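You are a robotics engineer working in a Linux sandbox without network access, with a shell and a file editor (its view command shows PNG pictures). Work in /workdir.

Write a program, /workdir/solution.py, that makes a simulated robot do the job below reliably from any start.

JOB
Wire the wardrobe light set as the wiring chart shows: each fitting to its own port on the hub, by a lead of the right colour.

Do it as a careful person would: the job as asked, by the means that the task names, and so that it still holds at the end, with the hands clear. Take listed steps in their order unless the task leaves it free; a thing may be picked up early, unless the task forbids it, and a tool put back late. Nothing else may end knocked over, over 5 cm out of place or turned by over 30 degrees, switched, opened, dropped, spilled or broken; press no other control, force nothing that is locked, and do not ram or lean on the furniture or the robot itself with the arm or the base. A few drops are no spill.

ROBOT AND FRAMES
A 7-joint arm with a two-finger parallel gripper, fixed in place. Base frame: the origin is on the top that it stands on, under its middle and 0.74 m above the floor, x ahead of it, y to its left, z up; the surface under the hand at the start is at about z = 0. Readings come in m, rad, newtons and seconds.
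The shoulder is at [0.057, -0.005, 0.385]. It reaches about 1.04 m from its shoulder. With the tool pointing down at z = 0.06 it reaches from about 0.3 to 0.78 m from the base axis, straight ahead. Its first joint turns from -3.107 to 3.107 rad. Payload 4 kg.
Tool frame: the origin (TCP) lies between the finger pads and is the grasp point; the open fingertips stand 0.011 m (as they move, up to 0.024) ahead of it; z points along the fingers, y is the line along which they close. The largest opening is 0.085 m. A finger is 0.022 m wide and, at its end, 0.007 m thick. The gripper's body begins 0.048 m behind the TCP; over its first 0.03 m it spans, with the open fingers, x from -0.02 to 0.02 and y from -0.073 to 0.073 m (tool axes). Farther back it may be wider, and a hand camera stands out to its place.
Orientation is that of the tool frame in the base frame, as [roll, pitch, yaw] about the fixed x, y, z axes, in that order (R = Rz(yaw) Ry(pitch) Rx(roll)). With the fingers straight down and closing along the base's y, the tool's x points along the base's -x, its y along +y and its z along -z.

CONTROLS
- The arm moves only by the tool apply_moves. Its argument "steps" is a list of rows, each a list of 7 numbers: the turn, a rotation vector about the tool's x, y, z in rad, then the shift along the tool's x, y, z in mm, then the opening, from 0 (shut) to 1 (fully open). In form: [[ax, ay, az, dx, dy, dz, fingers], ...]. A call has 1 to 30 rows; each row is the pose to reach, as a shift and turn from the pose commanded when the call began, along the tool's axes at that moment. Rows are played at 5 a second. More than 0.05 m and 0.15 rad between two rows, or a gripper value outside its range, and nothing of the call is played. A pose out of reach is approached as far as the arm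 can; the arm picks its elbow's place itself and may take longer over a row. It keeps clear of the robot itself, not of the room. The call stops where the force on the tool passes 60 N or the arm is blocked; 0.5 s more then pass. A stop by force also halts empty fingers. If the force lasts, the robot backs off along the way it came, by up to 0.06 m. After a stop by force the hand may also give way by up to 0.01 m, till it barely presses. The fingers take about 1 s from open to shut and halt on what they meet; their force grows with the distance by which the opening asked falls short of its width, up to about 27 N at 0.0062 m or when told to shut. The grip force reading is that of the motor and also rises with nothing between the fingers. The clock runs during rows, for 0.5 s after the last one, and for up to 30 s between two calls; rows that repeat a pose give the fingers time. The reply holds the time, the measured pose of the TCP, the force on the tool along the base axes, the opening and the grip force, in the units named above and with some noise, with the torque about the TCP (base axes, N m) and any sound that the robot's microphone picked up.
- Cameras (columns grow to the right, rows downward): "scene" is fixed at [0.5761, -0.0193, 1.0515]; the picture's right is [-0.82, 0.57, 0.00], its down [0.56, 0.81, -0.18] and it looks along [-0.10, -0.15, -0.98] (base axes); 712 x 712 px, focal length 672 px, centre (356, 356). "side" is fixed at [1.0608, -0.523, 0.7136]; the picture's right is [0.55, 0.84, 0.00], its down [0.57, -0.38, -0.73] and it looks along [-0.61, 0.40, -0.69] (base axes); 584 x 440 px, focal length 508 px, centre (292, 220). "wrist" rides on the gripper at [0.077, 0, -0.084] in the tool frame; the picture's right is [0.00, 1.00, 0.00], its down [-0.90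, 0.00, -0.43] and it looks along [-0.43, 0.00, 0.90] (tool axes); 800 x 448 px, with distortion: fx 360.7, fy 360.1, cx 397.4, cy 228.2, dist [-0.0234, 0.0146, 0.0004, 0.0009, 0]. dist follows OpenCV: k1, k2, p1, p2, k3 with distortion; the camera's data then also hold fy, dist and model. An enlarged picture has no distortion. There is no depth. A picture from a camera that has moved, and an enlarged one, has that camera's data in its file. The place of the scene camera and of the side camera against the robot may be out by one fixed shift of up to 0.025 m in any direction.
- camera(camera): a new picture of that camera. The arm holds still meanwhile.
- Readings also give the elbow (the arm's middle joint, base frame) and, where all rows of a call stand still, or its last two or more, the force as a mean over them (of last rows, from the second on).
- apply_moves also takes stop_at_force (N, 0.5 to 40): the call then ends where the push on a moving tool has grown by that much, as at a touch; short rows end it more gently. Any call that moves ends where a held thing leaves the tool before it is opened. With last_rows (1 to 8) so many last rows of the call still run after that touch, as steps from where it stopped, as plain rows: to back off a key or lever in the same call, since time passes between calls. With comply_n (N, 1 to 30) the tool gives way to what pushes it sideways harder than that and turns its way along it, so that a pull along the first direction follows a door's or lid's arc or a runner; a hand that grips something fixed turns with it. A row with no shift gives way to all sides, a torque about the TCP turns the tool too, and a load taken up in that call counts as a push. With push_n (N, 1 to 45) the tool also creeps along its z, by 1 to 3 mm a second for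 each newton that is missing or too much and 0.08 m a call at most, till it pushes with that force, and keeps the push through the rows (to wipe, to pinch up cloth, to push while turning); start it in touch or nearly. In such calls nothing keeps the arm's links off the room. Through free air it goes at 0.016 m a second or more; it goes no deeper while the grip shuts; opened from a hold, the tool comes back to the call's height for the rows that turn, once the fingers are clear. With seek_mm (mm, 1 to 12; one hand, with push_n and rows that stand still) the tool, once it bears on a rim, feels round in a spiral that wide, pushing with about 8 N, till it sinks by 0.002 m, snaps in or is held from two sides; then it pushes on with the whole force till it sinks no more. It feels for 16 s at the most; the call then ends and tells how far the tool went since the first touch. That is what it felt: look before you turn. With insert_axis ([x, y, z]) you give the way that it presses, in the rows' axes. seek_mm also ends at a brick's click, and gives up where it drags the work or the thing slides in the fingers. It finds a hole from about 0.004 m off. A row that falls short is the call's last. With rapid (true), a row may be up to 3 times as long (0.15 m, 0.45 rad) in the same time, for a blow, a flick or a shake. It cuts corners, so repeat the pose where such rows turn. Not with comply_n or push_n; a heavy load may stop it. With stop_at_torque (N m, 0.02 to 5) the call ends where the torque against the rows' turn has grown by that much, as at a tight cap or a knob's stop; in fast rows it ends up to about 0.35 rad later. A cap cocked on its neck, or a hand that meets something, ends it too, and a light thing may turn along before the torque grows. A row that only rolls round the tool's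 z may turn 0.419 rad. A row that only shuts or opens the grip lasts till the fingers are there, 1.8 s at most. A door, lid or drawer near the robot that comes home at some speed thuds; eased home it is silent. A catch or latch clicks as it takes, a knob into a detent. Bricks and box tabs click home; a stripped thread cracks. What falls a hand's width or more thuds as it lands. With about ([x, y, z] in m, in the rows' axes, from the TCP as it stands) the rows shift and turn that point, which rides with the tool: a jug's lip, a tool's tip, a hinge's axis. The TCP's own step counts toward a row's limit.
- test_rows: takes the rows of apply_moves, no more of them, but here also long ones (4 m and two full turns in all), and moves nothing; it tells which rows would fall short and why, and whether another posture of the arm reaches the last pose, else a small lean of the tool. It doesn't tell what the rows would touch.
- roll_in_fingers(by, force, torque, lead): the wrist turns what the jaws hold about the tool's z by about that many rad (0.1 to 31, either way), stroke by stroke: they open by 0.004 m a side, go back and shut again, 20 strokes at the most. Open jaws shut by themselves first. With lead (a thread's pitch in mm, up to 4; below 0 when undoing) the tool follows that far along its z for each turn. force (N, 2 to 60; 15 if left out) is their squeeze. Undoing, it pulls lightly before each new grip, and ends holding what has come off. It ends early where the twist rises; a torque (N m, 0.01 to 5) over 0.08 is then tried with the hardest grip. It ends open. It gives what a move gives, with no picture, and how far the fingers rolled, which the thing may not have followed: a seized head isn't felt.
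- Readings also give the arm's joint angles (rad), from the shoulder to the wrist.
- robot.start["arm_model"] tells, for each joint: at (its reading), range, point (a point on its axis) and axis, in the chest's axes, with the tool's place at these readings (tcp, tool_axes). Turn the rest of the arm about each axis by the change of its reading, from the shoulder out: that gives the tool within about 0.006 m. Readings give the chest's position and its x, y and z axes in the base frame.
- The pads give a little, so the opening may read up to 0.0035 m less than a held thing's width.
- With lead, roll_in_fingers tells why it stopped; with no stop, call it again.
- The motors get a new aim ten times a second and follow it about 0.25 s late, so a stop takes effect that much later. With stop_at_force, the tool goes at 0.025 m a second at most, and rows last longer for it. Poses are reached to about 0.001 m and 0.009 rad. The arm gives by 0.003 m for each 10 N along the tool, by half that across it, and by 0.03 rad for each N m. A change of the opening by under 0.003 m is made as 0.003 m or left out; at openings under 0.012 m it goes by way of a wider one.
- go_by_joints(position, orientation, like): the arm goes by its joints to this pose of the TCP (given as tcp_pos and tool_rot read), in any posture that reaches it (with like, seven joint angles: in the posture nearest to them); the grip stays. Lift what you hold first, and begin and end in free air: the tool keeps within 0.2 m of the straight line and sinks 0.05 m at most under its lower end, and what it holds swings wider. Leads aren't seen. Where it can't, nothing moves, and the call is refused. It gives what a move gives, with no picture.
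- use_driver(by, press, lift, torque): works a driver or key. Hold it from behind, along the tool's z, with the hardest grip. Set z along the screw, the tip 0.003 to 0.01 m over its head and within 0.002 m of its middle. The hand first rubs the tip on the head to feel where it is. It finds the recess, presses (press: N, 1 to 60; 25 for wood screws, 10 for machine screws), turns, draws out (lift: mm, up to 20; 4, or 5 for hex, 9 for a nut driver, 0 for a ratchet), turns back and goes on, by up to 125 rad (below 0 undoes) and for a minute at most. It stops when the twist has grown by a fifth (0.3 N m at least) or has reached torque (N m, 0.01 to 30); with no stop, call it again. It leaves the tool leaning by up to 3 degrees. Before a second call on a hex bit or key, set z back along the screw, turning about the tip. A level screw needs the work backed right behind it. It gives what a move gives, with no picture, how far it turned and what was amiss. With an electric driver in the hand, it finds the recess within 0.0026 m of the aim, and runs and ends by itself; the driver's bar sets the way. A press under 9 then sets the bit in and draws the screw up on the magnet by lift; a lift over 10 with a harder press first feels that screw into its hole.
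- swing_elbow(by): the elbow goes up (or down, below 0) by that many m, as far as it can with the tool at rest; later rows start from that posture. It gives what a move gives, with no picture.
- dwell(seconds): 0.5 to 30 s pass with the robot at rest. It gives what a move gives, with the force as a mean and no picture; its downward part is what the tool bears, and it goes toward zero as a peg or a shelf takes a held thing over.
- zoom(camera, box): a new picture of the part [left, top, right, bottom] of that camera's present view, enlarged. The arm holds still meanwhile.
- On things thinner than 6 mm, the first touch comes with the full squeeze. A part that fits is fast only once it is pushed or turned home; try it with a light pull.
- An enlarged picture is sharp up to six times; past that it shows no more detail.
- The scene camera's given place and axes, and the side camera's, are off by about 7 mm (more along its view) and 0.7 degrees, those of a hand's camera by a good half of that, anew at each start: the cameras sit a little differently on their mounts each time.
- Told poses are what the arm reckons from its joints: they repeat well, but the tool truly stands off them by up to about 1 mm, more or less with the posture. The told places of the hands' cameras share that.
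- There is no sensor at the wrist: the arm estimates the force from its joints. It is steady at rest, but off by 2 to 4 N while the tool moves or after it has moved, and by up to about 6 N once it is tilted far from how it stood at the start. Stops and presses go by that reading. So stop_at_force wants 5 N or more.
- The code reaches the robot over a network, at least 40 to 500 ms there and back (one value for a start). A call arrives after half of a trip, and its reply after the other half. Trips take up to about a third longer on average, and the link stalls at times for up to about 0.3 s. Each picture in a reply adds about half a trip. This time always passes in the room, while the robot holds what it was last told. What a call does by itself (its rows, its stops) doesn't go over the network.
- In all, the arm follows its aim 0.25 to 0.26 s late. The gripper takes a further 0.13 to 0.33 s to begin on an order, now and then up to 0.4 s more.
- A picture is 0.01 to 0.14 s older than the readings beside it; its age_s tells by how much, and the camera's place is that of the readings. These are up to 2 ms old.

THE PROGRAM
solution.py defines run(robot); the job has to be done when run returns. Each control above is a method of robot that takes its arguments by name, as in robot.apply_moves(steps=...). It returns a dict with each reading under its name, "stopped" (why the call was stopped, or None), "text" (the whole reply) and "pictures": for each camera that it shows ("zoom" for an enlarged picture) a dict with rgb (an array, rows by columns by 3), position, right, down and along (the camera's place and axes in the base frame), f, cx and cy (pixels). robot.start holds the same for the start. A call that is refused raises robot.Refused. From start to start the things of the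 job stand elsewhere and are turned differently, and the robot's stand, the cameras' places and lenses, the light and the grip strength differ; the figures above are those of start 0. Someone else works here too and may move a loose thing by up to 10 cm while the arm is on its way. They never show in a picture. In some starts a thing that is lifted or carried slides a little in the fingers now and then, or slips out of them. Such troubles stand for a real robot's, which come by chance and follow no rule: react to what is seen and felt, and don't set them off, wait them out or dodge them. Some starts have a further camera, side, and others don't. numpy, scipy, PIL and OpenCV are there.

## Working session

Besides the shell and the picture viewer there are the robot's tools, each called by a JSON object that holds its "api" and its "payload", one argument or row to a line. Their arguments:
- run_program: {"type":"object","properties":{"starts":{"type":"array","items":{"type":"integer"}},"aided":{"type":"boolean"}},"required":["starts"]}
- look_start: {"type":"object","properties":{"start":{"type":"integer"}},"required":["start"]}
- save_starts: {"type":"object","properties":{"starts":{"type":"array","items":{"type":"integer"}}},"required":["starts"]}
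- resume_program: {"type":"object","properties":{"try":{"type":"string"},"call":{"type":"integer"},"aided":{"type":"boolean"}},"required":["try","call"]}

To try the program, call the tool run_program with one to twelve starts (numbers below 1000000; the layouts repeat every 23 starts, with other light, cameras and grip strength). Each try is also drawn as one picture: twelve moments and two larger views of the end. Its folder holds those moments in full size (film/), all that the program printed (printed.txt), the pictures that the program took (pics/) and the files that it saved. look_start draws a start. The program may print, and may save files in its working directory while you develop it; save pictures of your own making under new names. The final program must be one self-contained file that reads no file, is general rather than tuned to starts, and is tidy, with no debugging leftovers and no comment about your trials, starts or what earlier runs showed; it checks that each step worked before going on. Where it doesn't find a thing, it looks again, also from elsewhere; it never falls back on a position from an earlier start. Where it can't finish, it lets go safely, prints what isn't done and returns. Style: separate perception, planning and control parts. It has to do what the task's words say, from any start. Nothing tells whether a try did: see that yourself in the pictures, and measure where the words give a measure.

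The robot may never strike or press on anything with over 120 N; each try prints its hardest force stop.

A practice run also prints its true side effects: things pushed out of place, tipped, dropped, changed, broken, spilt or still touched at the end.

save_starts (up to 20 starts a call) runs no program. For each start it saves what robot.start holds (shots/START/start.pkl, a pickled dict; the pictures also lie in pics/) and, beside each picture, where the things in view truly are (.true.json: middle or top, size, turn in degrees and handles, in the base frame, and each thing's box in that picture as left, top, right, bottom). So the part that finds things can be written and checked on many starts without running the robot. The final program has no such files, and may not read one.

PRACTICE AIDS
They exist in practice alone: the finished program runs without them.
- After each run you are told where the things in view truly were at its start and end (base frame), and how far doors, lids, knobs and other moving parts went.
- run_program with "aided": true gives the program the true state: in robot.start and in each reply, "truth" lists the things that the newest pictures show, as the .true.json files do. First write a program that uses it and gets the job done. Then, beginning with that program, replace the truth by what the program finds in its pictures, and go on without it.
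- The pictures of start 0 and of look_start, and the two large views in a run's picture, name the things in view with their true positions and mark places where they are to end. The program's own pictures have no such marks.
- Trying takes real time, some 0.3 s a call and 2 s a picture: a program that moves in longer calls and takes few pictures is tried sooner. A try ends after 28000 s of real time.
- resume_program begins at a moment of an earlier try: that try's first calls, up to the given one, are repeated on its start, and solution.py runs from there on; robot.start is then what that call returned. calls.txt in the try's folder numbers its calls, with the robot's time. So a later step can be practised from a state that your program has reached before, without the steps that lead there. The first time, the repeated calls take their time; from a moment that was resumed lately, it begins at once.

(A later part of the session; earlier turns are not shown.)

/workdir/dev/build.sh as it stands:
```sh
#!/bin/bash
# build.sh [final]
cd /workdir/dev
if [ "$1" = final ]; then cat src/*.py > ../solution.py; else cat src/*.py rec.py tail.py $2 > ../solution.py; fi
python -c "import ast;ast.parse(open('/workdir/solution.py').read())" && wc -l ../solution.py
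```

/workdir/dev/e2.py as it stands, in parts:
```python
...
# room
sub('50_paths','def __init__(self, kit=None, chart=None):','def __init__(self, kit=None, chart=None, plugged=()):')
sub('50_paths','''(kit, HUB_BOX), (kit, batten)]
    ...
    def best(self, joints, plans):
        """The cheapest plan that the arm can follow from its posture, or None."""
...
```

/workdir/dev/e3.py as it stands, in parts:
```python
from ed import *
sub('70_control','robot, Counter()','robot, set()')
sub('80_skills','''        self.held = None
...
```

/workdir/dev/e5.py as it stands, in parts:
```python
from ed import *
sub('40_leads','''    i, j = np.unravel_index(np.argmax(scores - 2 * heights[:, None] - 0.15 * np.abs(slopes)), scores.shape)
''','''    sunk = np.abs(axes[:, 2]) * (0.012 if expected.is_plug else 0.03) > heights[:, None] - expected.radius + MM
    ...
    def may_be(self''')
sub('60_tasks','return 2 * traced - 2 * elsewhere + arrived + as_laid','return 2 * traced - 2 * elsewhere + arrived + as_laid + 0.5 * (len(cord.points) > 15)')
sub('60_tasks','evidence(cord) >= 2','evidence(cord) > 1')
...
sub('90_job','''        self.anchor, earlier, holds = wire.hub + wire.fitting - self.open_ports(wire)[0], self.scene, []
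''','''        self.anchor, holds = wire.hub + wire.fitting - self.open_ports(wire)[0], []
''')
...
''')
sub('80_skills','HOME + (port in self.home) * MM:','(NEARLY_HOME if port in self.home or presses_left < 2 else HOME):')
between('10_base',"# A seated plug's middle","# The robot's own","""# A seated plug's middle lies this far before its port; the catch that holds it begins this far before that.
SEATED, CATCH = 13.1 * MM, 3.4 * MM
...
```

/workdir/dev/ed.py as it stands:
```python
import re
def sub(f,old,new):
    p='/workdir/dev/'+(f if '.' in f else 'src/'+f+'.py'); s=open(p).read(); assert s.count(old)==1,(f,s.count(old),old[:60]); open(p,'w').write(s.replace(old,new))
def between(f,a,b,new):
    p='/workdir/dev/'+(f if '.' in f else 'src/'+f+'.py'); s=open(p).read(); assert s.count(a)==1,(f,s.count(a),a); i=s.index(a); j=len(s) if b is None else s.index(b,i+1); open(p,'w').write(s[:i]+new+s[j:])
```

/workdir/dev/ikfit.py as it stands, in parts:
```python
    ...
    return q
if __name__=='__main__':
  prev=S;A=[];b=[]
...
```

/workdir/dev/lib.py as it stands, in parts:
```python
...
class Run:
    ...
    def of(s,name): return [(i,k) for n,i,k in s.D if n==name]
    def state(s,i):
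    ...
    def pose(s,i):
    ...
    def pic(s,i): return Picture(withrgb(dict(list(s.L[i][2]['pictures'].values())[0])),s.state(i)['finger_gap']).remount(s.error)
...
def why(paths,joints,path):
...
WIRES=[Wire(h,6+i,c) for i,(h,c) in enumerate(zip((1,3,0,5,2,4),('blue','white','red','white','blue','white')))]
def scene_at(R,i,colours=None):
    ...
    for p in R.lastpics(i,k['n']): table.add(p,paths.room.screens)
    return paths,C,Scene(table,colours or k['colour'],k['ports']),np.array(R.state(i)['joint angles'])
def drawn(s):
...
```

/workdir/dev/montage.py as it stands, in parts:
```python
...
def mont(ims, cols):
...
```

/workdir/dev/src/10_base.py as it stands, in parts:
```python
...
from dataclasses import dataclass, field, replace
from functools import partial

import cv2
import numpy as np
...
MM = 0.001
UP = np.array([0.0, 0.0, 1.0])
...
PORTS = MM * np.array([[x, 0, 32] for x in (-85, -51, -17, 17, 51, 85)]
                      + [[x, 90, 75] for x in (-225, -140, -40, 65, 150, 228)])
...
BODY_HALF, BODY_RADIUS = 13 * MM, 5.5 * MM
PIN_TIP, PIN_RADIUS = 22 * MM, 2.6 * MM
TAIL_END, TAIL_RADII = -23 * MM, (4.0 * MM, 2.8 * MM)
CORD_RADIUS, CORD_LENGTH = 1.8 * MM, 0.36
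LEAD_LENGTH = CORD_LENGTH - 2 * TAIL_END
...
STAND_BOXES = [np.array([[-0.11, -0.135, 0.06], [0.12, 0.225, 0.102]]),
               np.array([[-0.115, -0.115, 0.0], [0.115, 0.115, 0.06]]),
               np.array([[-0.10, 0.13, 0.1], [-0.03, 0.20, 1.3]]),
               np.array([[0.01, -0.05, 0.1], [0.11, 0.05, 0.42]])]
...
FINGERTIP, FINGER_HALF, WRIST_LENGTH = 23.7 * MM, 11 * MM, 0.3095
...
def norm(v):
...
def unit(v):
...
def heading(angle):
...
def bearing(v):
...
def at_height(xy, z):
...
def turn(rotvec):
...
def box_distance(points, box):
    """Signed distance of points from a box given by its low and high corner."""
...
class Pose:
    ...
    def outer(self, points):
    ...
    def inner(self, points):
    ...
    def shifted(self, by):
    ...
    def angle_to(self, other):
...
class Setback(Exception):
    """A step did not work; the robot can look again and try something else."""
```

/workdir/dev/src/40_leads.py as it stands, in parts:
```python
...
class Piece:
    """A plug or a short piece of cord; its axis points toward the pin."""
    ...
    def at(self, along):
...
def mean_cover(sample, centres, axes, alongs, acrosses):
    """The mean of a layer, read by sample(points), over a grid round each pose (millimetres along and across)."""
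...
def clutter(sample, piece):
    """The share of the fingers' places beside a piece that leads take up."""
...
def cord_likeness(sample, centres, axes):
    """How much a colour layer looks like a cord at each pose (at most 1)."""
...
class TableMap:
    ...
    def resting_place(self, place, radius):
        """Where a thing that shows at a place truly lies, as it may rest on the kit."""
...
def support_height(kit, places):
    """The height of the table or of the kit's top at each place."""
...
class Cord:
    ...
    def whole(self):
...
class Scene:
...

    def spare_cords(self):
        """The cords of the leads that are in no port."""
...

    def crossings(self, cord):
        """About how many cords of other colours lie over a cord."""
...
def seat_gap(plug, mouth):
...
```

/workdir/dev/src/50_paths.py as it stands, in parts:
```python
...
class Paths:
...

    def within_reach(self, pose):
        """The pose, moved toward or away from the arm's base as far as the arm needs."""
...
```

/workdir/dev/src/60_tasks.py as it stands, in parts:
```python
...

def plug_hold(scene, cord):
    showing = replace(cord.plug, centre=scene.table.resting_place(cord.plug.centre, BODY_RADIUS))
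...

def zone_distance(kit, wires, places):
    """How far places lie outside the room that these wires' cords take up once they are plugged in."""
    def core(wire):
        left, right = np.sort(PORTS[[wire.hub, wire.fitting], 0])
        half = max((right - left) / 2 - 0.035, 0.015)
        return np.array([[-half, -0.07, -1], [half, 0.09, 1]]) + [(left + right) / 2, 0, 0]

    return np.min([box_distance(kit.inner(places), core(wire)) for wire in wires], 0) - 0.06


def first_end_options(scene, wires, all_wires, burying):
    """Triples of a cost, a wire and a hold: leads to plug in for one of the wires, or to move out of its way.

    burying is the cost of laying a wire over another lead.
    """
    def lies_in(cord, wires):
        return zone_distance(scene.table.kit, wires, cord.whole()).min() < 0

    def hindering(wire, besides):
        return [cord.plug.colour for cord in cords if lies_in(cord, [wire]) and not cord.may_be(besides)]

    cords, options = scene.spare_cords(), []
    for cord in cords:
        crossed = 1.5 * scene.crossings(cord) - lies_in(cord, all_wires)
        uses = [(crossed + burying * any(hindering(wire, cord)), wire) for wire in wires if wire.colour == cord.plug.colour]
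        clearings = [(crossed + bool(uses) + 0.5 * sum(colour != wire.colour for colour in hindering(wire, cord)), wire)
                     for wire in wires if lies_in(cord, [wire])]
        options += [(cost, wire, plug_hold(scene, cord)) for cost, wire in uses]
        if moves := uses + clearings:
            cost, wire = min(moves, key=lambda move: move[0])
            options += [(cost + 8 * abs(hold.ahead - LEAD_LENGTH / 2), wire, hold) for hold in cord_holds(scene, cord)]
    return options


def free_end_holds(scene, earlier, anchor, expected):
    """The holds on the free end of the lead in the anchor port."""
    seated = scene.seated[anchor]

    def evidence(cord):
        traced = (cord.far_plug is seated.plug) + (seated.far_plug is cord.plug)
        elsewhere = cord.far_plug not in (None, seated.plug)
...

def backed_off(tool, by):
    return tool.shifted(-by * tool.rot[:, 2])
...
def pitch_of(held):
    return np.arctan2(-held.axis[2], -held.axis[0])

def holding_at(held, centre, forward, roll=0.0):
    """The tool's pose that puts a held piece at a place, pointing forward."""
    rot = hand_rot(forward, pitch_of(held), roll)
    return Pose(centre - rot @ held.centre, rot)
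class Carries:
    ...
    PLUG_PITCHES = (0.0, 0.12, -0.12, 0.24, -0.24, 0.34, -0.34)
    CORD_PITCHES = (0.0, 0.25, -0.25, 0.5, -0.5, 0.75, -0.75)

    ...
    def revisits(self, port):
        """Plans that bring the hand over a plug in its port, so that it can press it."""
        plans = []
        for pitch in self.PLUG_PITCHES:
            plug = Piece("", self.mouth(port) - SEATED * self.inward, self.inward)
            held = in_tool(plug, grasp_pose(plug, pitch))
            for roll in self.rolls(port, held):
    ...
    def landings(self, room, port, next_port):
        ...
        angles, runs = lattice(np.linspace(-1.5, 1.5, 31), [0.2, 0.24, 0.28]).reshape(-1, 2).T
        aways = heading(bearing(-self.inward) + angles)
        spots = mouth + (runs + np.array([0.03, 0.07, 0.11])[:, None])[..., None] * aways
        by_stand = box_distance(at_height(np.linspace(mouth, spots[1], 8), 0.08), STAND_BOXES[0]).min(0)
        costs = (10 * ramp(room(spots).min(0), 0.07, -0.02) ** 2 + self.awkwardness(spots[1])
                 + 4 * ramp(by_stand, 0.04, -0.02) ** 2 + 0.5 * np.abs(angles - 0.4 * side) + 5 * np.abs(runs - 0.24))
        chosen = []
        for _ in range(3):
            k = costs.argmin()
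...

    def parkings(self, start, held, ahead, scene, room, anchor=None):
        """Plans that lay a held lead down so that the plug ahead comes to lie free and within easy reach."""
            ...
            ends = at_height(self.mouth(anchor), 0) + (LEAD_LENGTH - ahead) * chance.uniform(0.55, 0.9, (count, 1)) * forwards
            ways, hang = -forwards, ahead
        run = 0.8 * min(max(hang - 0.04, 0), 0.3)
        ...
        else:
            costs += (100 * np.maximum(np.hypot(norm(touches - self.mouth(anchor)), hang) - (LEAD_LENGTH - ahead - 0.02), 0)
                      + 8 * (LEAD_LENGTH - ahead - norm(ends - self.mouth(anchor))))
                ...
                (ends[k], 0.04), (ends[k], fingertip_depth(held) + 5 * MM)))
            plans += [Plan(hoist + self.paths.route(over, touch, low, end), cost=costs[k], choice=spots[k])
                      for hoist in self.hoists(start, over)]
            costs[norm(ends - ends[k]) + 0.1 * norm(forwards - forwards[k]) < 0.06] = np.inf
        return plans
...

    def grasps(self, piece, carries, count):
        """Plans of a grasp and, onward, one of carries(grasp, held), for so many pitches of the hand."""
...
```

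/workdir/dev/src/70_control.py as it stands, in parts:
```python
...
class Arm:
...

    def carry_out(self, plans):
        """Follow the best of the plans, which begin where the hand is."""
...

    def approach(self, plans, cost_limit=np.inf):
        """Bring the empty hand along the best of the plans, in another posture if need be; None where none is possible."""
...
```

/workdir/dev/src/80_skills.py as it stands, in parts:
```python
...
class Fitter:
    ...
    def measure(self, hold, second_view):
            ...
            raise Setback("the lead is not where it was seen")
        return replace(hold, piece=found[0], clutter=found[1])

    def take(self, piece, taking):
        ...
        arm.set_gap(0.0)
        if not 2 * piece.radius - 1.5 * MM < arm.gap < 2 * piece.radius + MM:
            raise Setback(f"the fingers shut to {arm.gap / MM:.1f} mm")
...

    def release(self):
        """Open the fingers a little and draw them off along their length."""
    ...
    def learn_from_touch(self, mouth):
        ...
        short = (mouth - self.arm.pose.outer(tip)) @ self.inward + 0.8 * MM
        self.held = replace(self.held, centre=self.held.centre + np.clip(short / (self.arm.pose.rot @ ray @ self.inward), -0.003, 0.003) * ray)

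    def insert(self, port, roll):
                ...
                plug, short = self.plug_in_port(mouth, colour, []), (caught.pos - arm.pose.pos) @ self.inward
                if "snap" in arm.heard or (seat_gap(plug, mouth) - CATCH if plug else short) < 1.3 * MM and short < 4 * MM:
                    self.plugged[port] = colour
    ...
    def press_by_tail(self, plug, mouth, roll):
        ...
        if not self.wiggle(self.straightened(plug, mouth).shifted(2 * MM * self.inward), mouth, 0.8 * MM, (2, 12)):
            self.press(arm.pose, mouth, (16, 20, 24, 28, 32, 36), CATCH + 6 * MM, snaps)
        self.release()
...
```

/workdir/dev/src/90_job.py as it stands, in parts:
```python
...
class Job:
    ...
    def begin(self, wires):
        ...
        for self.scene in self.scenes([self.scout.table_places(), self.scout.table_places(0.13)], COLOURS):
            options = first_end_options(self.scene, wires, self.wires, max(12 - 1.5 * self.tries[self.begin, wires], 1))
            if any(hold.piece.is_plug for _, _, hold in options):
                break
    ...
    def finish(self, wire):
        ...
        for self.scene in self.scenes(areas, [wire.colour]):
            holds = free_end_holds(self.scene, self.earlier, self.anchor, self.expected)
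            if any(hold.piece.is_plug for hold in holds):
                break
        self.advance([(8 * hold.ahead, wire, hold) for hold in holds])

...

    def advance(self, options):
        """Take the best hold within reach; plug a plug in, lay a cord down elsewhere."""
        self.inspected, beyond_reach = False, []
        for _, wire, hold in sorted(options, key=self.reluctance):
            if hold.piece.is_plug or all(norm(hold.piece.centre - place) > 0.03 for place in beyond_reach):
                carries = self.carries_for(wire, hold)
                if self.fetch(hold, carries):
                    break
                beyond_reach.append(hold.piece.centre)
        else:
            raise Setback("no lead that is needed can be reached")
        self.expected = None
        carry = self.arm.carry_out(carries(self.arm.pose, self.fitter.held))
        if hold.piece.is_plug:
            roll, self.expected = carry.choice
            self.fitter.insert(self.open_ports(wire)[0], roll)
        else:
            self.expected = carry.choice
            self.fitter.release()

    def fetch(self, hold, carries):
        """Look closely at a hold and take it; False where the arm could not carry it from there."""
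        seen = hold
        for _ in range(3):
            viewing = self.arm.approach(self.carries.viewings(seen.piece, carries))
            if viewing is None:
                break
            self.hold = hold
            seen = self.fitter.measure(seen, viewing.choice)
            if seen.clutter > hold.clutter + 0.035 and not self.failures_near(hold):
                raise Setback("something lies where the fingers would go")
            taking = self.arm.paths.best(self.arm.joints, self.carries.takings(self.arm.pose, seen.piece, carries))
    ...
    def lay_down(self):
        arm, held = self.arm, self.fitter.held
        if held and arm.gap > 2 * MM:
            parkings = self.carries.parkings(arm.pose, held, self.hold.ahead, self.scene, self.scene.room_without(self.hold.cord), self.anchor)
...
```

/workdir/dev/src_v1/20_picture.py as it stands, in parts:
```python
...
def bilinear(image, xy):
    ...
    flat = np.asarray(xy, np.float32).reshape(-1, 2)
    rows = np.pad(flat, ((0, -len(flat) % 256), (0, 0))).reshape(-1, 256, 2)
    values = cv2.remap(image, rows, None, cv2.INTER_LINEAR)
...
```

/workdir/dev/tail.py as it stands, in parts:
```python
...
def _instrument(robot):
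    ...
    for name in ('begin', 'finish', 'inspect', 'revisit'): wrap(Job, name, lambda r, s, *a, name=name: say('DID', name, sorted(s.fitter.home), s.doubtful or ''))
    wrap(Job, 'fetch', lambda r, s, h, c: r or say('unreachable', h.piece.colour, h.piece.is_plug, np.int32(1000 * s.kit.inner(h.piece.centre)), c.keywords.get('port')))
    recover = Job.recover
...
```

```bash
cd /workdir/dev; cat > t12.py <<'E'
from lib import *
R=Run('015_start6')
ims=[cv2.resize(np.uint8(R.pic(i).rgb),(400,224)) for i,k in R.of('gap') if k['colour']=='red'][-6:]
save('m',mont(ims,3))
R=Run('015_start4'); paths,C,s,j=scene_at(R,32)
g=R.of('piece')[0][1]['got']; piece=Piece(*g); cord=min(s.loose,key=lambda c:norm(c.plug.centre-piece.centre)); room=s.room_without(cord)
held=in_tool(piece,R.pose(45)); held=replace(held, centre=held.centre * [1, 0, 1], axis=unit(held.axis * [1, 0, 1])); j=np.array(R.state(45)['joint angles']); print(j)
for port,nx in ((3,7),(4,11)):
  for p in C.loose_carries(R.pose(45),held,port,C.landings(room,port,nx)): print(port,round(p.cost,1),why(paths,j,p.path+p.onward))
E
python t12.py
```

```text
[-1.442  0.979 -0.428  2.351 -1.477 -0.501 -0.653]
3 1.9 row 12/83 ['margin'] q=[-2.36 -0.08 -1.12  1.66 -3.06 -1.59  1.11] pos=[ 0.135 -0.256  0.48 ]
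3 1.9 row 12/49 ['margin'] q=[-2.36 -0.08 -1.12  1.66 -3.06 -1.59  1.11] pos=[ 0.135 -0.256  0.48 ]
3 2.6 row 12/89 ['margin'] q=[-2.36 -0.08 -1.12  1.66 -3.06 -1.59  1.11] pos=[ 0.135 -0.256  0.48 ]
3 2.6 row 12/47 ['margin'] q=[-2.36 -0.08 -1.12  1.66 -3.06 -1.59  1.11] pos=[ 0.135 -0.256  0.48 ]
3 4.5 row 12/39 ['margin'] q=[-2.36 -0.08 -1.12  1.66 -3.06 -1.59  1.11] pos=[ 0.135 -0.256  0.48 ]
3 4.5 row 12/95 ['margin'] q=[-2.36 -0.08 -1.12  1.66 -3.06 -1.59  1.11] pos=[ 0.135 -0.256  0.48 ]
3 2.1 row 12/83 ['margin'] q=[-2.36 -0.08 -1.12  1.66 -3.06 -1.59  1.11] pos=[ 0.135 -0.256  0.48 ]
3 2.1 row 12/49 ['margin'] q=[-2.36 -0.08 -1.12  1.66 -3.06 -1.59  1.11] pos=[ 0.135 -0.256  0.48 ]
3 2.8 row 12/89 ['margin'] q=[-2.36 -0.08 -1.12  1.66 -3.06 -1.59  1.11] pos=[ 0.135 -0.256  0.48 ]
3 2.8 row 12/47 ['margin'] q=[-2.36 -0.08 -1.12  1.66 -3.06 -1.59  1.11] pos=[ 0.135 -0.256  0.48 ]
3 4.7 row 12/39 ['margin'] q=[-2.36 -0.08 -1.12  1.66 -3.06 -1.59  1.11] pos=[ 0.135 -0.256  0.48 ]
3 4.7 row 12/95 ['margin'] q=[-2.36 -0.08 -1.12  1.66 -3.06 -1.59  1.11] pos=[ 0.135 -0.256  0.48 ]
4 1.7 row 12/37 ['margin'] q=[-2.36 -0.08 -1.12  1.66 -3.06 -1.59  1.11] pos=[ 0.135 -0.256  0.48 ]
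4 1.7 row 12/95 ['margin'] q=[-2.36 -0.08 -1.12  1.66 -3.06 -1.59  1.11] pos=[ 0.135 -0.256  0.48 ]
4 3.4 row 12/88 ['margin'] q=[-2.36 -0.08 -1.12  1.66 -3.06 -1.59  1.11] pos=[ 0.135 -0.256  0.48 ]
4 3.4 row 12/46 ['margin'] q=[-2.36 -0.08 -1.12  1.66 -3.06 -1.59  1.11] pos=[ 0.135 -0.256  0.48 ]
4 3.7 row 12/82 ['margin'] q=[-2.36 -0.08 -1.12  1.66 -3.06 -1.59  1.11] pos=[ 0.135 -0.256  0.48 ]
4 3.7 row 12/50 ['margin'] q=[-2.36 -0.08 -1.12  1.66 -3.06 -1.59  1.11] pos=[ 0.135 -0.256  0.48 ]
4 1.9 row 12/37 ['margin'] q=[-2.36 -0.08 -1.12  1.66 -3.06 -1.59  1.11] pos=[ 0.135 -0.256  0.48 ]
4 1.9 row 12/95 ['margin'] q=[-2.36 -0.08 -1.12  1.66 -3.06 -1.59  1.11] pos=[ 0.135 -0.256  0.48 ]
4 3.7 row 12/88 ['margin'] q=[-2.36 -0.08 -1.12  1.66 -3.06 -1.59  1.11] pos=[ 0.135 -0.256  0.48 ]
4 3.7 row 12/46 ['margin'] q=[-2.36 -0.08 -1.12  1.66 -3.06 -1.59  1.11] pos=[ 0.135 -0.256  0.48 ]
4 3.9 row 12/82 ['margin'] q=[-2.36 -0.08 -1.12  1.66 -3.06 -1.59  1.11] pos=[ 0.135 -0.256  0.48 ]
4 3.9 row 12/50 ['margin'] q=[-2.36 -0.08 -1.12  1.66 -3.06 -1.59  1.11] pos=[ 0.135 -0.256  0.48 ]
```

View /workdir/view/m.png

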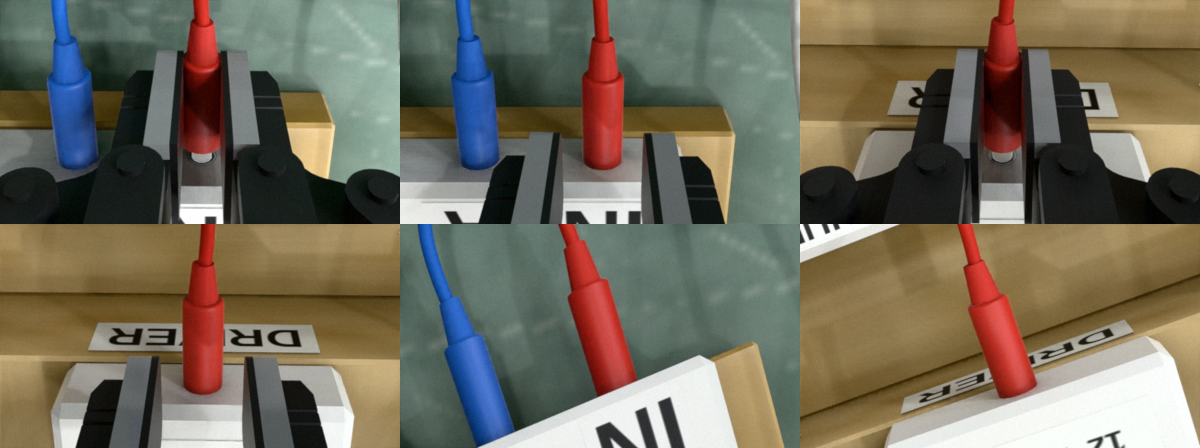

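```bash
cd /workdir/dev; rm -rf src_v2; cp -r src src_v2; cat > e8.py <<'E'
from ed import *
sub('20_picture','((0, -len(flat) % 256), (0, 0))','((0, 256 - len(flat) % 256), (0, 0))')
between('40_leads','    def spare_cords(self):','    def crossings','')
between('60_tasks','def plug_hold(scene, cord):','def backed_off','''def zone_distance(kit, wires, places):
    """How far places lie outside the room that these wires' cords take up once they are plugged in."""
    def core(wire):
        left, right = np.sort(PORTS[[wire.hub, wire.fitting], 0])
        half = max((right - left) / 2 - 0.035, 0.015)
        return np.array([[-half, -0.07, -1], [half, 0.09, 1]]) + [(left + right) / 2, 0, 0]

    return np.min([box_distance(kit.inner(places), core(wire)) for wire in wires], 0) - 0.06


class Holds:
    """The holds that a scene offers, as options: triples of a cost, a wire and a hold."""

    def __init__(self, scene, wires):
        self.scene, self.wires = scene, wires
        self.wired = [wire for wire in wires if {wire.hub, wire.fitting} <= scene.seated.keys()]

    def lies_in(self, places, wires):
        return bool(wires) and zone_distance(self.scene.table.kit, wires, places).min() < 0

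    def may_be_wired(self, cord, place):
        """Whether what shows at a place of a cord may be a lead that is done, which seams in the map can double."""
        def by_port(plug):
            return any(norm(plug.centre - seated.plug.centre) < 0.05 for seated in self.scene.seated.values())

        if cord.far_plug:
            return by_port(cord.plug) and by_port(cord.far_plug)
        return self.lies_in(place, [wire for wire in self.wired if wire.colour == cord.plug.colour])

    def on_plug(self, cord):
        plug = replace(cord.plug, centre=self.scene.table.resting_place(cord.plug.centre, BODY_RADIUS))
        return Hold(plug, cord, 0.0, clutter(self.scene.leads_at, cord.plug))

    def on_cord(self, cord, toward_plug=True):
        """Holds along a cord, for fetching the plug that it was followed from or else the one at its far end."""
        scene, colour = self.scene, cord.plug.colour
        for k in range(6, len(cord.points) - 6, 3):
            chord, length = cord.points[k - 2] - cord.points[k + 2], k * Cord.STEP - TAIL_END
            piece = Piece(colour, cord.points[k], unit(chord if toward_plug else -chord), False)
            shows = cord_likeness(partial(scene.colour_at, colour=colour), piece.centre, piece.axis) > 0.2
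            if shows and not self.may_be_wired(cord, piece.centre):
                yield Hold(replace(piece, centre=scene.table.resting_place(piece.centre, CORD_RADIUS)), cord,
                           length if toward_plug else LEAD_LENGTH - length, clutter(scene.leads_at, piece))

    def first_ends(self, wires, burying):
        """Options to plug a spare lead in for one of the wires, or to move one out of their way.

        burying is the cost of laying a wire over another lead.
        """
        def hindering(wire, besides):
            return [cord.plug.colour for cord in spare if self.lies_in(cord.whole(), [wire]) and not cord.may_be(besides)]

        in_ports = [cord.plug for cord in self.scene.seated.values()]
        spare = [cord for cord in self.scene.loose if cord.far_plug not in in_ports and len(cord.points) > 8
                 and not self.may_be_wired(cord, cord.plug.centre)]
        options = [(20, wire, self.on_plug(cord)) for cord in self.scene.loose for wire in wires
                   if cord not in spare and cord.far_plug not in in_ports and wire.colour == cord.plug.colour]
        for cord in spare:
            crossed = 1.5 * self.scene.crossings(cord) - self.lies_in(cord.whole(), self.wires)
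            uses = [(crossed + burying * any(hindering(wire, cord)), wire) for wire in wires if wire.colour == cord.plug.colour]
            clearings = [(crossed + bool(uses) + 0.5 * sum(colour != wire.colour for colour in hindering(wire, cord)), wire)
                         for wire in wires if self.lies_in(cord.whole(), [wire])]
            options += [(cost, wire, self.on_plug(cord)) for cost, wire in uses]
            if moves := uses + clearings:
                cost, wire = min(moves, key=itemgetter(0))
                options += [(cost + 8 * abs(hold.ahead - LEAD_LENGTH / 2), wire, hold) for hold in self.on_cord(cord)]
        return options

    def free_end(self, wire, anchor, earlier, expected):
        """Options to take the free end of the lead in the anchor port, which was laid out since the earlier scene."""
        def evidence(cord):
            to_anchor = cord.far_plug is not None and norm(cord.far_plug.centre - seated.plug.centre) < 0.05
            elsewhere = cord.far_plug is not None and not to_anchor
            arrived = mean_cover(earlier.leads_at, cord.plug.centre, cord.plug.axis, [-9, 0, 9], [-3, 0, 3]) < 0.6
            as_laid = expected is not None and norm(cord.plug.centre - expected) < 0.1
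            return np.dot([to_anchor, seated.far_plug is cord.plug, arrived, as_laid, len(cord.points) > 15,
                           elsewhere, self.may_be_wired(cord, cord.plug.centre)], [2, 2, 1, 1, 0.5, -2, -0.4])

        seated = self.scene.seated[anchor]
        cord = max((cord for cord in self.scene.loose if norm(cord.plug.centre - seated.plug.centre) < LEAD_LENGTH + 0.03),
                   key=evidence, default=None)
        holds = [self.on_plug(cord), *self.on_cord(cord)] if cord and evidence(cord) > 1 else self.on_cord(seated, False)
        return [(8 * hold.ahead + 6 * ramp(hold.ahead, 0.15, 0.2), wire, hold) for hold in holds if 0 <= hold.ahead < 0.29]


def plug_grasp(plug, pitch):
    """The fingers astride a plug's body, their tips just above what it lies on and its front free."""
    under, rot = BODY_RADIUS - 0.8 * MM - FINGER_HALF * abs(np.sin(pitch)), hand_rot(plug.axis, pitch)
    return Pose(plug.at(-3 * MM - 9 * MM * max(pitch, 0)) + under * hand_rot(plug.axis)[:, 2] - FINGERTIP * rot[:, 2], rot)


def cord_grasp(kit, cord, forward, pitch):
    """The fingers astride a cord with their lowest part, which reaches past it or down to what it lies on."""
    rot = hand_rot(forward, pitch)
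    pinch = Pose(cord.centre - rot @ [0.8 * FINGER_HALF * np.clip(5 * -rot[2, 0], -1, 1), 0, FINGERTIP], rot)
    lowest = pinch.outer([[-FINGER_HALF, 0, FINGERTIP], [FINGER_HALF, 0, FINGERTIP]])[:, 2].min()
    return pinch.shifted(-min(lowest - support_height(kit, cord.centre) + 0.5 * MM, 6 * MM) * UP)


''')
sub('10_base','from functools import partial\n','from functools import partial\nfrom operator import itemgetter\n')
sub('60_tasks','return np.arctan2(-held.axis[2], -held.axis[0])','return np.arctan(held.axis[2] / held.axis[0])')
sub('60_tasks','rot = hand_rot(forward, pitch_of(held), roll)','rot = hand_rot(-np.sign(held.axis[0]) * forward, pitch_of(held), roll)')
sub('60_tasks','CORD_PITCHES = (0.0, 0.25, -0.25, 0.5, -0.5, 0.75, -0.75)','CORD_PITCHES = (0.0, 0.25, -0.25, 0.5, -0.5, 0.7, -0.7, 0.85, -0.85)')
sub('60_tasks','in_tool(plug, grasp_pose(plug, pitch))','in_tool(plug, plug_grasp(plug, pitch))')
between('60_tasks','        aways = heading(bearing(-self.inward) + angles)','        chosen = []','''        aways = heading(bearing(-self.inward) + angles)
        spots = np.array([mouth + (runs + further)[:, None] * aways @ turn(aside * UP)
                          for aside in (-0.2, 0, 0.2) for further in (0.01, 0.055, 0.1)])
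        by_stand = box_distance(at_height(np.linspace(mouth, spots.mean(0), 8), 0.08), STAND_BOXES[0]).min(0)
        costs = (np.mean(14 * ramp(room(spots), 0.06, -0.02) ** 2 + 2 * self.awkwardness(spots), 0)
                 + 4 * ramp(by_stand, 0.04, -0.02) ** 2 + 0.5 * np.abs(angles - 0.4 * side) + 5 * np.abs(runs - 0.24))
''')
sub('60_tasks','''    def parkings(self''','''    def leashed(self, start, path, held, anchor, length):
        """The path, drawn in where it would pull on a lead that is held this far from its plug in the anchor port."""
        tail = self.mouth(anchor) + (TAIL_END - SEATED) * self.inward
        offsets = [pose.outer(held.centre) - tail for pose in [start, *path]]
        radius = max(length + TAIL_END - 0.02, norm(offsets[0]) - 3 * MM)
        return [pose.shifted(-max(norm(offset) - radius, 0) * unit(offset)) for pose, offset in zip(path, offsets[1:])]

    def parkings(self''')
sub('60_tasks','ways, hang = -forwards, ahead','ways, hang = -forwards, min(ahead, 0.6 * (LEAD_LENGTH - ahead))')
between('60_tasks','            costs += (100 * np.maximum(np.hypot','        plans = []','''            dragged = (start.pos - ends) @ (start.rot @ held.axis)
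            costs += 8 * (LEAD_LENGTH - ahead - norm(ends - self.mouth(anchor))) + 6 * ramp(dragged, 0.2, 0) * (ahead > hang + 0.03)
''')
sub('60_tasks','''            plans += [Plan(hoist + self.paths.route(over, touch, low, end), cost=costs[k], choice=spots[k])
                      for hoist in self.hoists(start, over)]
''','''            for hoist in self.hoists(start, over):
                path = hoist + self.paths.route(over, touch, low, end)
                plans.append(Plan(path if anchor is None else self.leashed(start, path, held, anchor, LEAD_LENGTH - ahead),
                                  cost=costs[k], choice=spots[k]))
''')
between('60_tasks','    def grasps(self',None,'''    def grasps(self, piece):
        """Costs and poses of the grasps of a piece that are within reach and leave the hand free, the best first."""
        if piece.is_plug:
            grasps = [(5 * abs(pitch), plug_grasp(piece, pitch)) for pitch in self.PLUG_PITCHES]
        else:
            grasps = [(3 * abs(pitch) + abs(skew), cord_grasp(self.kit, piece, way * turn(skew * UP) @ piece.axis, pitch))
                      for way, pitch, skew in itertools.product((1, -1), self.CORD_PITCHES, (0, -0.45, 0.45))
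                      if abs(skew) <= abs(pitch)]
        return sorted(((cost + self.paths.strain(grasp), grasp) for cost, grasp in grasps
                       if self.paths.possible(grasp, backed_off(grasp, 0.05))), key=itemgetter(0))

    def viewings(self, piece, carries, count):
        """Plans to look closely at a piece, after which one of its count best grasps and carries(grasp, held) can follow."""
        plans = []
        for cost, grasp in self.grasps(piece)[:count]:
            first, second = self.close_views(grasp)
            taking = self.paths.route(first, second, backed_off(grasp, 0.05), grasp)
            plans += [Plan([first], taking + carry.path + carry.onward, cost + carry.cost, second)
                      for carry in carries(grasp, in_tool(piece, grasp))]
        return plans

    def takings(self, start, piece, carries):
        """Plans that lead to just over a grasp, which is their choice, from which the piece can be carried."""
        plans = []
        for cost, grasp in self.grasps(piece)[:12]:
            if start.angle_to(grasp) < 1.2:
                path = self.paths.route(start, backed_off(grasp, 0.05), backed_off(grasp, 0.015))
                plans += [Plan(path, [grasp] + carry.path + carry.onward, cost + carry.cost, grasp)
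                          for carry in carries(grasp, in_tool(piece, grasp))]
        return plans
''')
sub('50_paths','''    def within_reach(self''','''    def strain(self, pose):
        """The cost of working near the limits of the arm's reach."""
        reach = norm(wrist_of(pose) - self.chain.shoulder)
        return 2 * ramp(min(reach - self.NEAREST, self.FARTHEST - reach), 0.03, 0) ** 2

    def within_reach(self''')
# skills
sub('80_skills','CATCH + 6 * MM, snaps)','CATCH + 6 * MM)')
sub('80_skills','''        return replace(hold, piece=found[0], clutter=found[1])''','''        piece, beside = found
        if piece.is_plug and any(norm(piece.at(PIN_TIP) - self.carries.mouth(port)) < 0.018 for port in self.plugged):
            raise Setback("that plug is in its port already")
        return replace(hold, piece=piece, clutter=beside)''')
sub('80_skills','if not 2 * piece.radius - 1.5 * MM < arm.gap','if not 2 * piece.radius - 2.5 * MM < arm.gap')
sub('80_skills','''    def release(self):''','''    def carry(self, plans, tethered):
        """Follow the best of the plans, feeling for a snag as long as the lead does not hang free."""
        arm, start, plan = self.arm, self.arm.pose, self.arm.choose(plans)
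        heights = np.array([pose.pos[2] for pose in plan.path])
        wary = len(heights) - 1 if tethered else np.argmax(heights > heights.max() - 0.01) + 1
        if arm.follow(plan.path[:wary], stop_at_force=12):
            arm.move(arm.paths.sweep(arm.pose, backed_off(start, 0.012)))
            self.release()
            raise Setback("the lead did not come along")
        arm.move(plan.path[wary:])
        return plan

    def release(self):''')
sub('80_skills','np.clip(short / (self.arm.pose.rot @ ray @ self.inward), -0.003, 0.003) * ray)','np.clip(short / (self.arm.pose.rot @ ray @ self.inward), -MM, 3 * MM) * ray)')
sub('80_skills','''                if "snap" in arm.heard or (seat_gap(plug, mouth) - CATCH if plug else short) < 1.3 * MM and short < 4 * MM:''',
'''                entered = (seat_gap(plug, mouth) - CATCH if plug else short) < 2.4 * MM and short < 4.5 * MM
                if entered or "snap" in arm.heard:''')
between('70_control','    def carry_out(self','    def approach','''    def choose(self, plans):
        """The best of the plans, which begin where the hand is."""
        plan = self.paths.best(self.joints, plans)
        if plan is None:
            raise Setback("the arm has no way on from here")
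        return plan

    def carry_out(self, plans):
        plan = self.choose(plans)
        self.move(plan.path)
        return plan

''')
# job
sub('90_job','''            options = first_end_options(self.scene, wires, self.wires, max(12 - 1.5 * self.tries[self.begin, wires], 1))
            if any(hold.piece.is_plug for _, _, hold in options):''','''            options = Holds(self.scene, self.wires).first_ends(wires, max(12 - 1.5 * self.tries[self.begin, wires], 1))
            if any(hold.piece.is_plug and cost < Holds.DOUBTFUL for cost, _, hold in options):''')
sub('60_tasks','options = [(20, wire,','options = [(self.DOUBTFUL, wire,')
sub('60_tasks','''a wire and a hold."""

    def __init__''','''a wire and a hold."""

    DOUBTFUL = 20

    def __init__''')
sub('90_job','self.anchor, holds = wire.hub','self.anchor, options = wire.hub')
sub('90_job','''            holds = free_end_holds(self.scene, self.earlier, self.anchor, self.expected)
            if any(hold.piece.is_plug for hold in holds):
                break
        self.advance([(8 * hold.ahead, wire, hold) for hold in holds])''','''            options = Holds(self.scene, self.wires).free_end(wire, self.anchor, self.earlier, self.expected)
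            if any(hold.piece.is_plug for _, _, hold in options):
                break
        self.advance(options)''')
between('90_job','    def advance(self','            if viewing is None','''    def advance(self, options):
        """Take the best hold within reach; plug a plug in, lay a cord down elsewhere."""
        self.inspected = False
        wire, carries = self.fetch_best(options)
        self.expected = None
        carry = self.fitter.carry(carries(self.arm.pose, self.fitter.held), self.anchor is not None)
        if self.fitter.held.is_plug:
            roll, self.expected = carry.choice
            self.fitter.insert(self.open_ports(wire)[0], roll)
        else:
            self.expected = carry.choice
            self.fitter.release()

    def fetch_best(self, options):
        """Take the first hold that can be carried, by an easy grasp if possible; returns its wire and its carries."""
        for grasp_count in (4, 12):
            beyond_reach = []
            for _, wire, hold in sorted(options, key=self.reluctance):
                if hold.piece.is_plug or all(norm(hold.piece.centre - place) > 0.02 for place in beyond_reach):
                    carries = self.carries_for(wire, hold)
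                    if self.fetch(hold, carries, grasp_count):
                        return wire, carries
                    beyond_reach.append(hold.piece.centre)
        raise Setback("no lead that is needed can be reached")

    def fetch(self, hold, carries, grasp_count):
        """Look closely at a hold and take it; False where the arm could not carry it from there."""
        seen = hold
        for _ in range(3):
            viewing = self.arm.approach(self.carries.viewings(seen.piece, carries, grasp_count))
''')
sub('90_job','if held and arm.gap > 2 * MM:','if held and arm.gap > MM:')
sub('tail.py',"lambda r, s, h, c: r or say('unreachable'","lambda r, s, h, c, n: r or say('unreachable'")
E
python e8.py; ./build.sh
cat > t12.py <<'E'
from lib import *
import sys
def trial(name,i,wires=None,fin=None,top=40,stop=3):
    R=Run(name); paths,C,s,j=scene_at(R,i); H=Holds(s,WIRES); anchor=None
    if fin: anchor=fin.hub; O=H.free_end(fin,anchor,s,None)
    else: O=H.first_ends([WIRES[k] for k in wires],8)
    def rel(o): c,_,h=o; return c+40*h.clutter+norm(h.piece.centre-R.kit.pos)+(0 if h.piece.is_plug else 3+.2*C.awkwardness(h.piece.centre))
    print('==',name,i,len(O))
    for o in sorted(O,key=rel)[:top]:
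        c,w,h=o; t=time.time(); room=s.room_without(h.cord)
        car=partial(C.parkings,ahead=h.ahead,scene=s,room=room,anchor=anchor) if not h.piece.is_plug else partial(C.tethered_carries,port=w.fitting,anchor=anchor) if fin else partial(C.loose_carries,port=w.hub,landings=C.landings(room,w.hub,w.fitting))
        V=C.viewings(h.piece,car,4); b=paths.changeovers(j,V) if V else []
        print('%.1f'%rel(o),h.piece.colour,h.piece.is_plug,np.int32(1000*R.kit.inner(h.piece.centre)),'ahead %.2f'%h.ahead,'grasps',len(C.grasps(h.piece)),b and ('%.1f'%b[0][0].cost,np.int32(1000*R.kit.inner(b[0][0].onward[-1].pos))),'%.0fs'%(time.time()-t))
        stop-=bool(b)
        if not stop: break
if __name__=='__main__':
    trial('015_start10',272,[4]); trial('015_start2',540,[0]); trial('015_start2',168,[0,1,5],stop=2); trial('015_start9',313,[0,5],stop=2); trial('015_start15',452,fin=WIRES[3])
    R=Run('015_start15'); paths,C,s,j=scene_at(R,416)
    cord=[c for c in s.loose if c.plug.colour=='white'][1]; print([(round(c,1),R.kit.inner(p)) for c,p in C.landings(s.room_without(cord),5,9)])
E
python t12.py
```

```text
2226 ../solution.py
== 015_start10 272 56
0.5 blue True [-378   90    5] ahead 0.00 grasps 0 [] 0s
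0.6 blue True [-420  104    5] ahead 0.00 grasps 0 [] 0s
4.7 blue False [-458  -82    1] ahead 0.20 grasps 4 ('7.7', array([ 447, -160,   30], dtype=int32)) 5s
4.9 blue False [-467  -76    1] ahead 0.19 grasps 0 [] 0s
4.9 blue False [-472  -65    1] ahead 0.18 grasps 0 [] 0s
4.9 blue False [-468  -76    1] ahead 0.21 grasps 0 [] 0s
4.9 blue False [-458  -83    1] ahead 0.20 grasps 4 ('7.9', array([ 472, -156,   30], dtype=int32)) 5s
4.9 blue False [-430  -67    1] ahead 0.24 grasps 3 ('10.3', array([ 270, -278,   30], dtype=int32)) 3s
== 015_start2 540 55
0.9 blue True [-367  125    5] ahead 0.00 grasps 0 [] 0s
1.7 blue True [-416  118    5] ahead 0.00 grasps 0 [] 0s
4.6 blue False [-303  -42    1] ahead 0.20 grasps 15 ('6.0', array([ 290, -244,   30], dtype=int32)) 6s
4.7 blue False [-291  -38    1] ahead 0.21 grasps 10 ('5.5', array([ 287, -239,   29], dtype=int32)) 5s
4.7 blue False [-281  -10    1] ahead 0.17 grasps 0 [] 0s
4.7 blue False [-281  -17    1] ahead 0.24 grasps 0 [] 0s
4.7 blue False [-283    1    1] ahead 0.15 grasps 0 [] 0s
4.8 blue False [-282   -5    1] ahead 0.25 grasps 0 [] 0s
4.8 blue False [-324  -32    1] ahead 0.18 grasps 5 ('6.8', array([ 290, -244,   30], dtype=int32)) 7s
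== 015_start2 168 279
0.3 white True [-267  -62    5] ahead 0.00 grasps 0 [] 0s
0.3 white True [-310  -73    5] ahead 0.00 grasps 0 [] 0s
0.4 white True [ 274 -159    5] ahead 0.00 grasps 7 ('4.1', array([ 51, -16,  50], dtype=int32)) 2s
0.4 white True [ 316 -154    5] ahead 0.00 grasps 7 ('4.1', array([ 51, -16,  50], dtype=int32)) 2s
== 015_start9 313 164
-0.7 white True [-246   50    5] ahead 0.00 grasps 1 ('10.0', array([ 51, -24,  53], dtype=int32)) 1s
0.4 white True [357 153   4] ahead 0.00 grasps 7 ('6.7', array([ 51, -16,  50], dtype=int32)) 4s
== 015_start15 452 15
0.5 white True [-141 -203    5] ahead 0.00 grasps 0 [] 0s
6.0 white False [ -94 -193    1] ahead 0.05 grasps 0 [] 0s
6.1 white False [ -82 -192    1] ahead 0.06 grasps 0 [] 0s
6.2 white False [ -70 -190    1] ahead 0.07 grasps 0 [] 0s
6.3 white False [ -58 -190    1] ahead 0.08 grasps 0 [] 0s
6.4 white False [ -46 -191    1] ahead 0.10 grasps 0 [] 0s
6.5 white False [ -34 -193    1] ahead 0.11 grasps 0 [] 0s
6.5 white False [ -22 -194    1] ahead 0.12 grasps 0 [] 0s
12.9 white False [  76 -140    1] ahead 0.26 grasps 8 ('11.9', array([181, -11,  33], dtype=int32)) 6s
13.1 white False [  75 -152    1] ahead 0.25 grasps 5 ('13.9', array([165, -26,  30], dtype=int32)) 3s
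13.3 white False [  68 -187    1] ahead 0.21 grasps 0 [] 0s
13.3 white False [  74 -164    1] ahead 0.24 grasps 3 [] 2s
13.4 white False [  73 -176    1] ahead 0.23 grasps 0 [] 0s
16.1 white False [  78 -128    1] ahead 0.28 grasps 7 ('11.2', array([170, -13,  35], dtype=int32)) 5s
[(np.float64(1.0), array([ 0.324, -0.017,  0.   ])), (np.float64(2.2), array([-0.185, -0.075,  0.   ])), (np.float64(2.2), array([ 0.335, -0.127,  0.   ]))]
```

```bash
cd /workdir/dev; python - <<'E'
from lib import *
c=Piece('red',np.array([.5,.5,.0018]),heading(0.3),False)
for way in (1,-1):
  for p in (0,.25,-.25,.7,-.7):
    g=cord_grasp(Pose(np.array([0,-2,0.]),np.eye(3)),c,way*c.axis,p); t=g.outer([[-.011,0,FINGERTIP],[.011,0,FINGERTIP]]); h=in_tool(c,g)
    back=holding_at(h,c.centre,c.axis)
    print(way,p,np.round((t-c.centre)@c.axis*1e3,1),np.round(t[:,2]*1e3,1),round(pitch_of(h),2),round(back.angle_to(g),4),round(fingertip_depth(h)*1e3,1))
E
./build.sh; cat limit.py
```

```text
1 0 [ 11. -11.] [-0.5 -0.5] -0.0 0.0 1.6
1 0.25 [  2.1 -19.2] [-0.5  4.9] 0.25 0.0 1.6
1 -0.25 [19.2 -2.1] [ 4.9 -0.5] -0.25 0.0 1.6
1 0.7 [  1.7 -15.1] [-0.5 13.7] 0.7 0.0 1.8
1 -0.7 [15.1 -1.7] [13.7 -0.5] -0.7 0.0 1.8
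-1 0 [-11.  11.] [-0.5 -0.5] 0.0 0.0 1.6
-1 0.25 [-2.1 19.2] [-0.5  4.9] 0.25 0.0 1.6
-1 -0.25 [-19.2   2.1] [ 4.9 -0.5] -0.25 0.0 1.6
-1 0.7 [-1.7 15.1] [-0.5 13.7] 0.7 0.0 1.8
-1 -0.7 [-15.1   1.7] [13.7 -0.5] -0.7 0.0 1.8
2226 ../solution.py


_recover = Job.recover
def _limited(self):
    _recover(self); self.n = getattr(self, 'n', 0) + 1
    if self.n >= 4: Job.PATIENCE = 0
Job.recover = _limited
```

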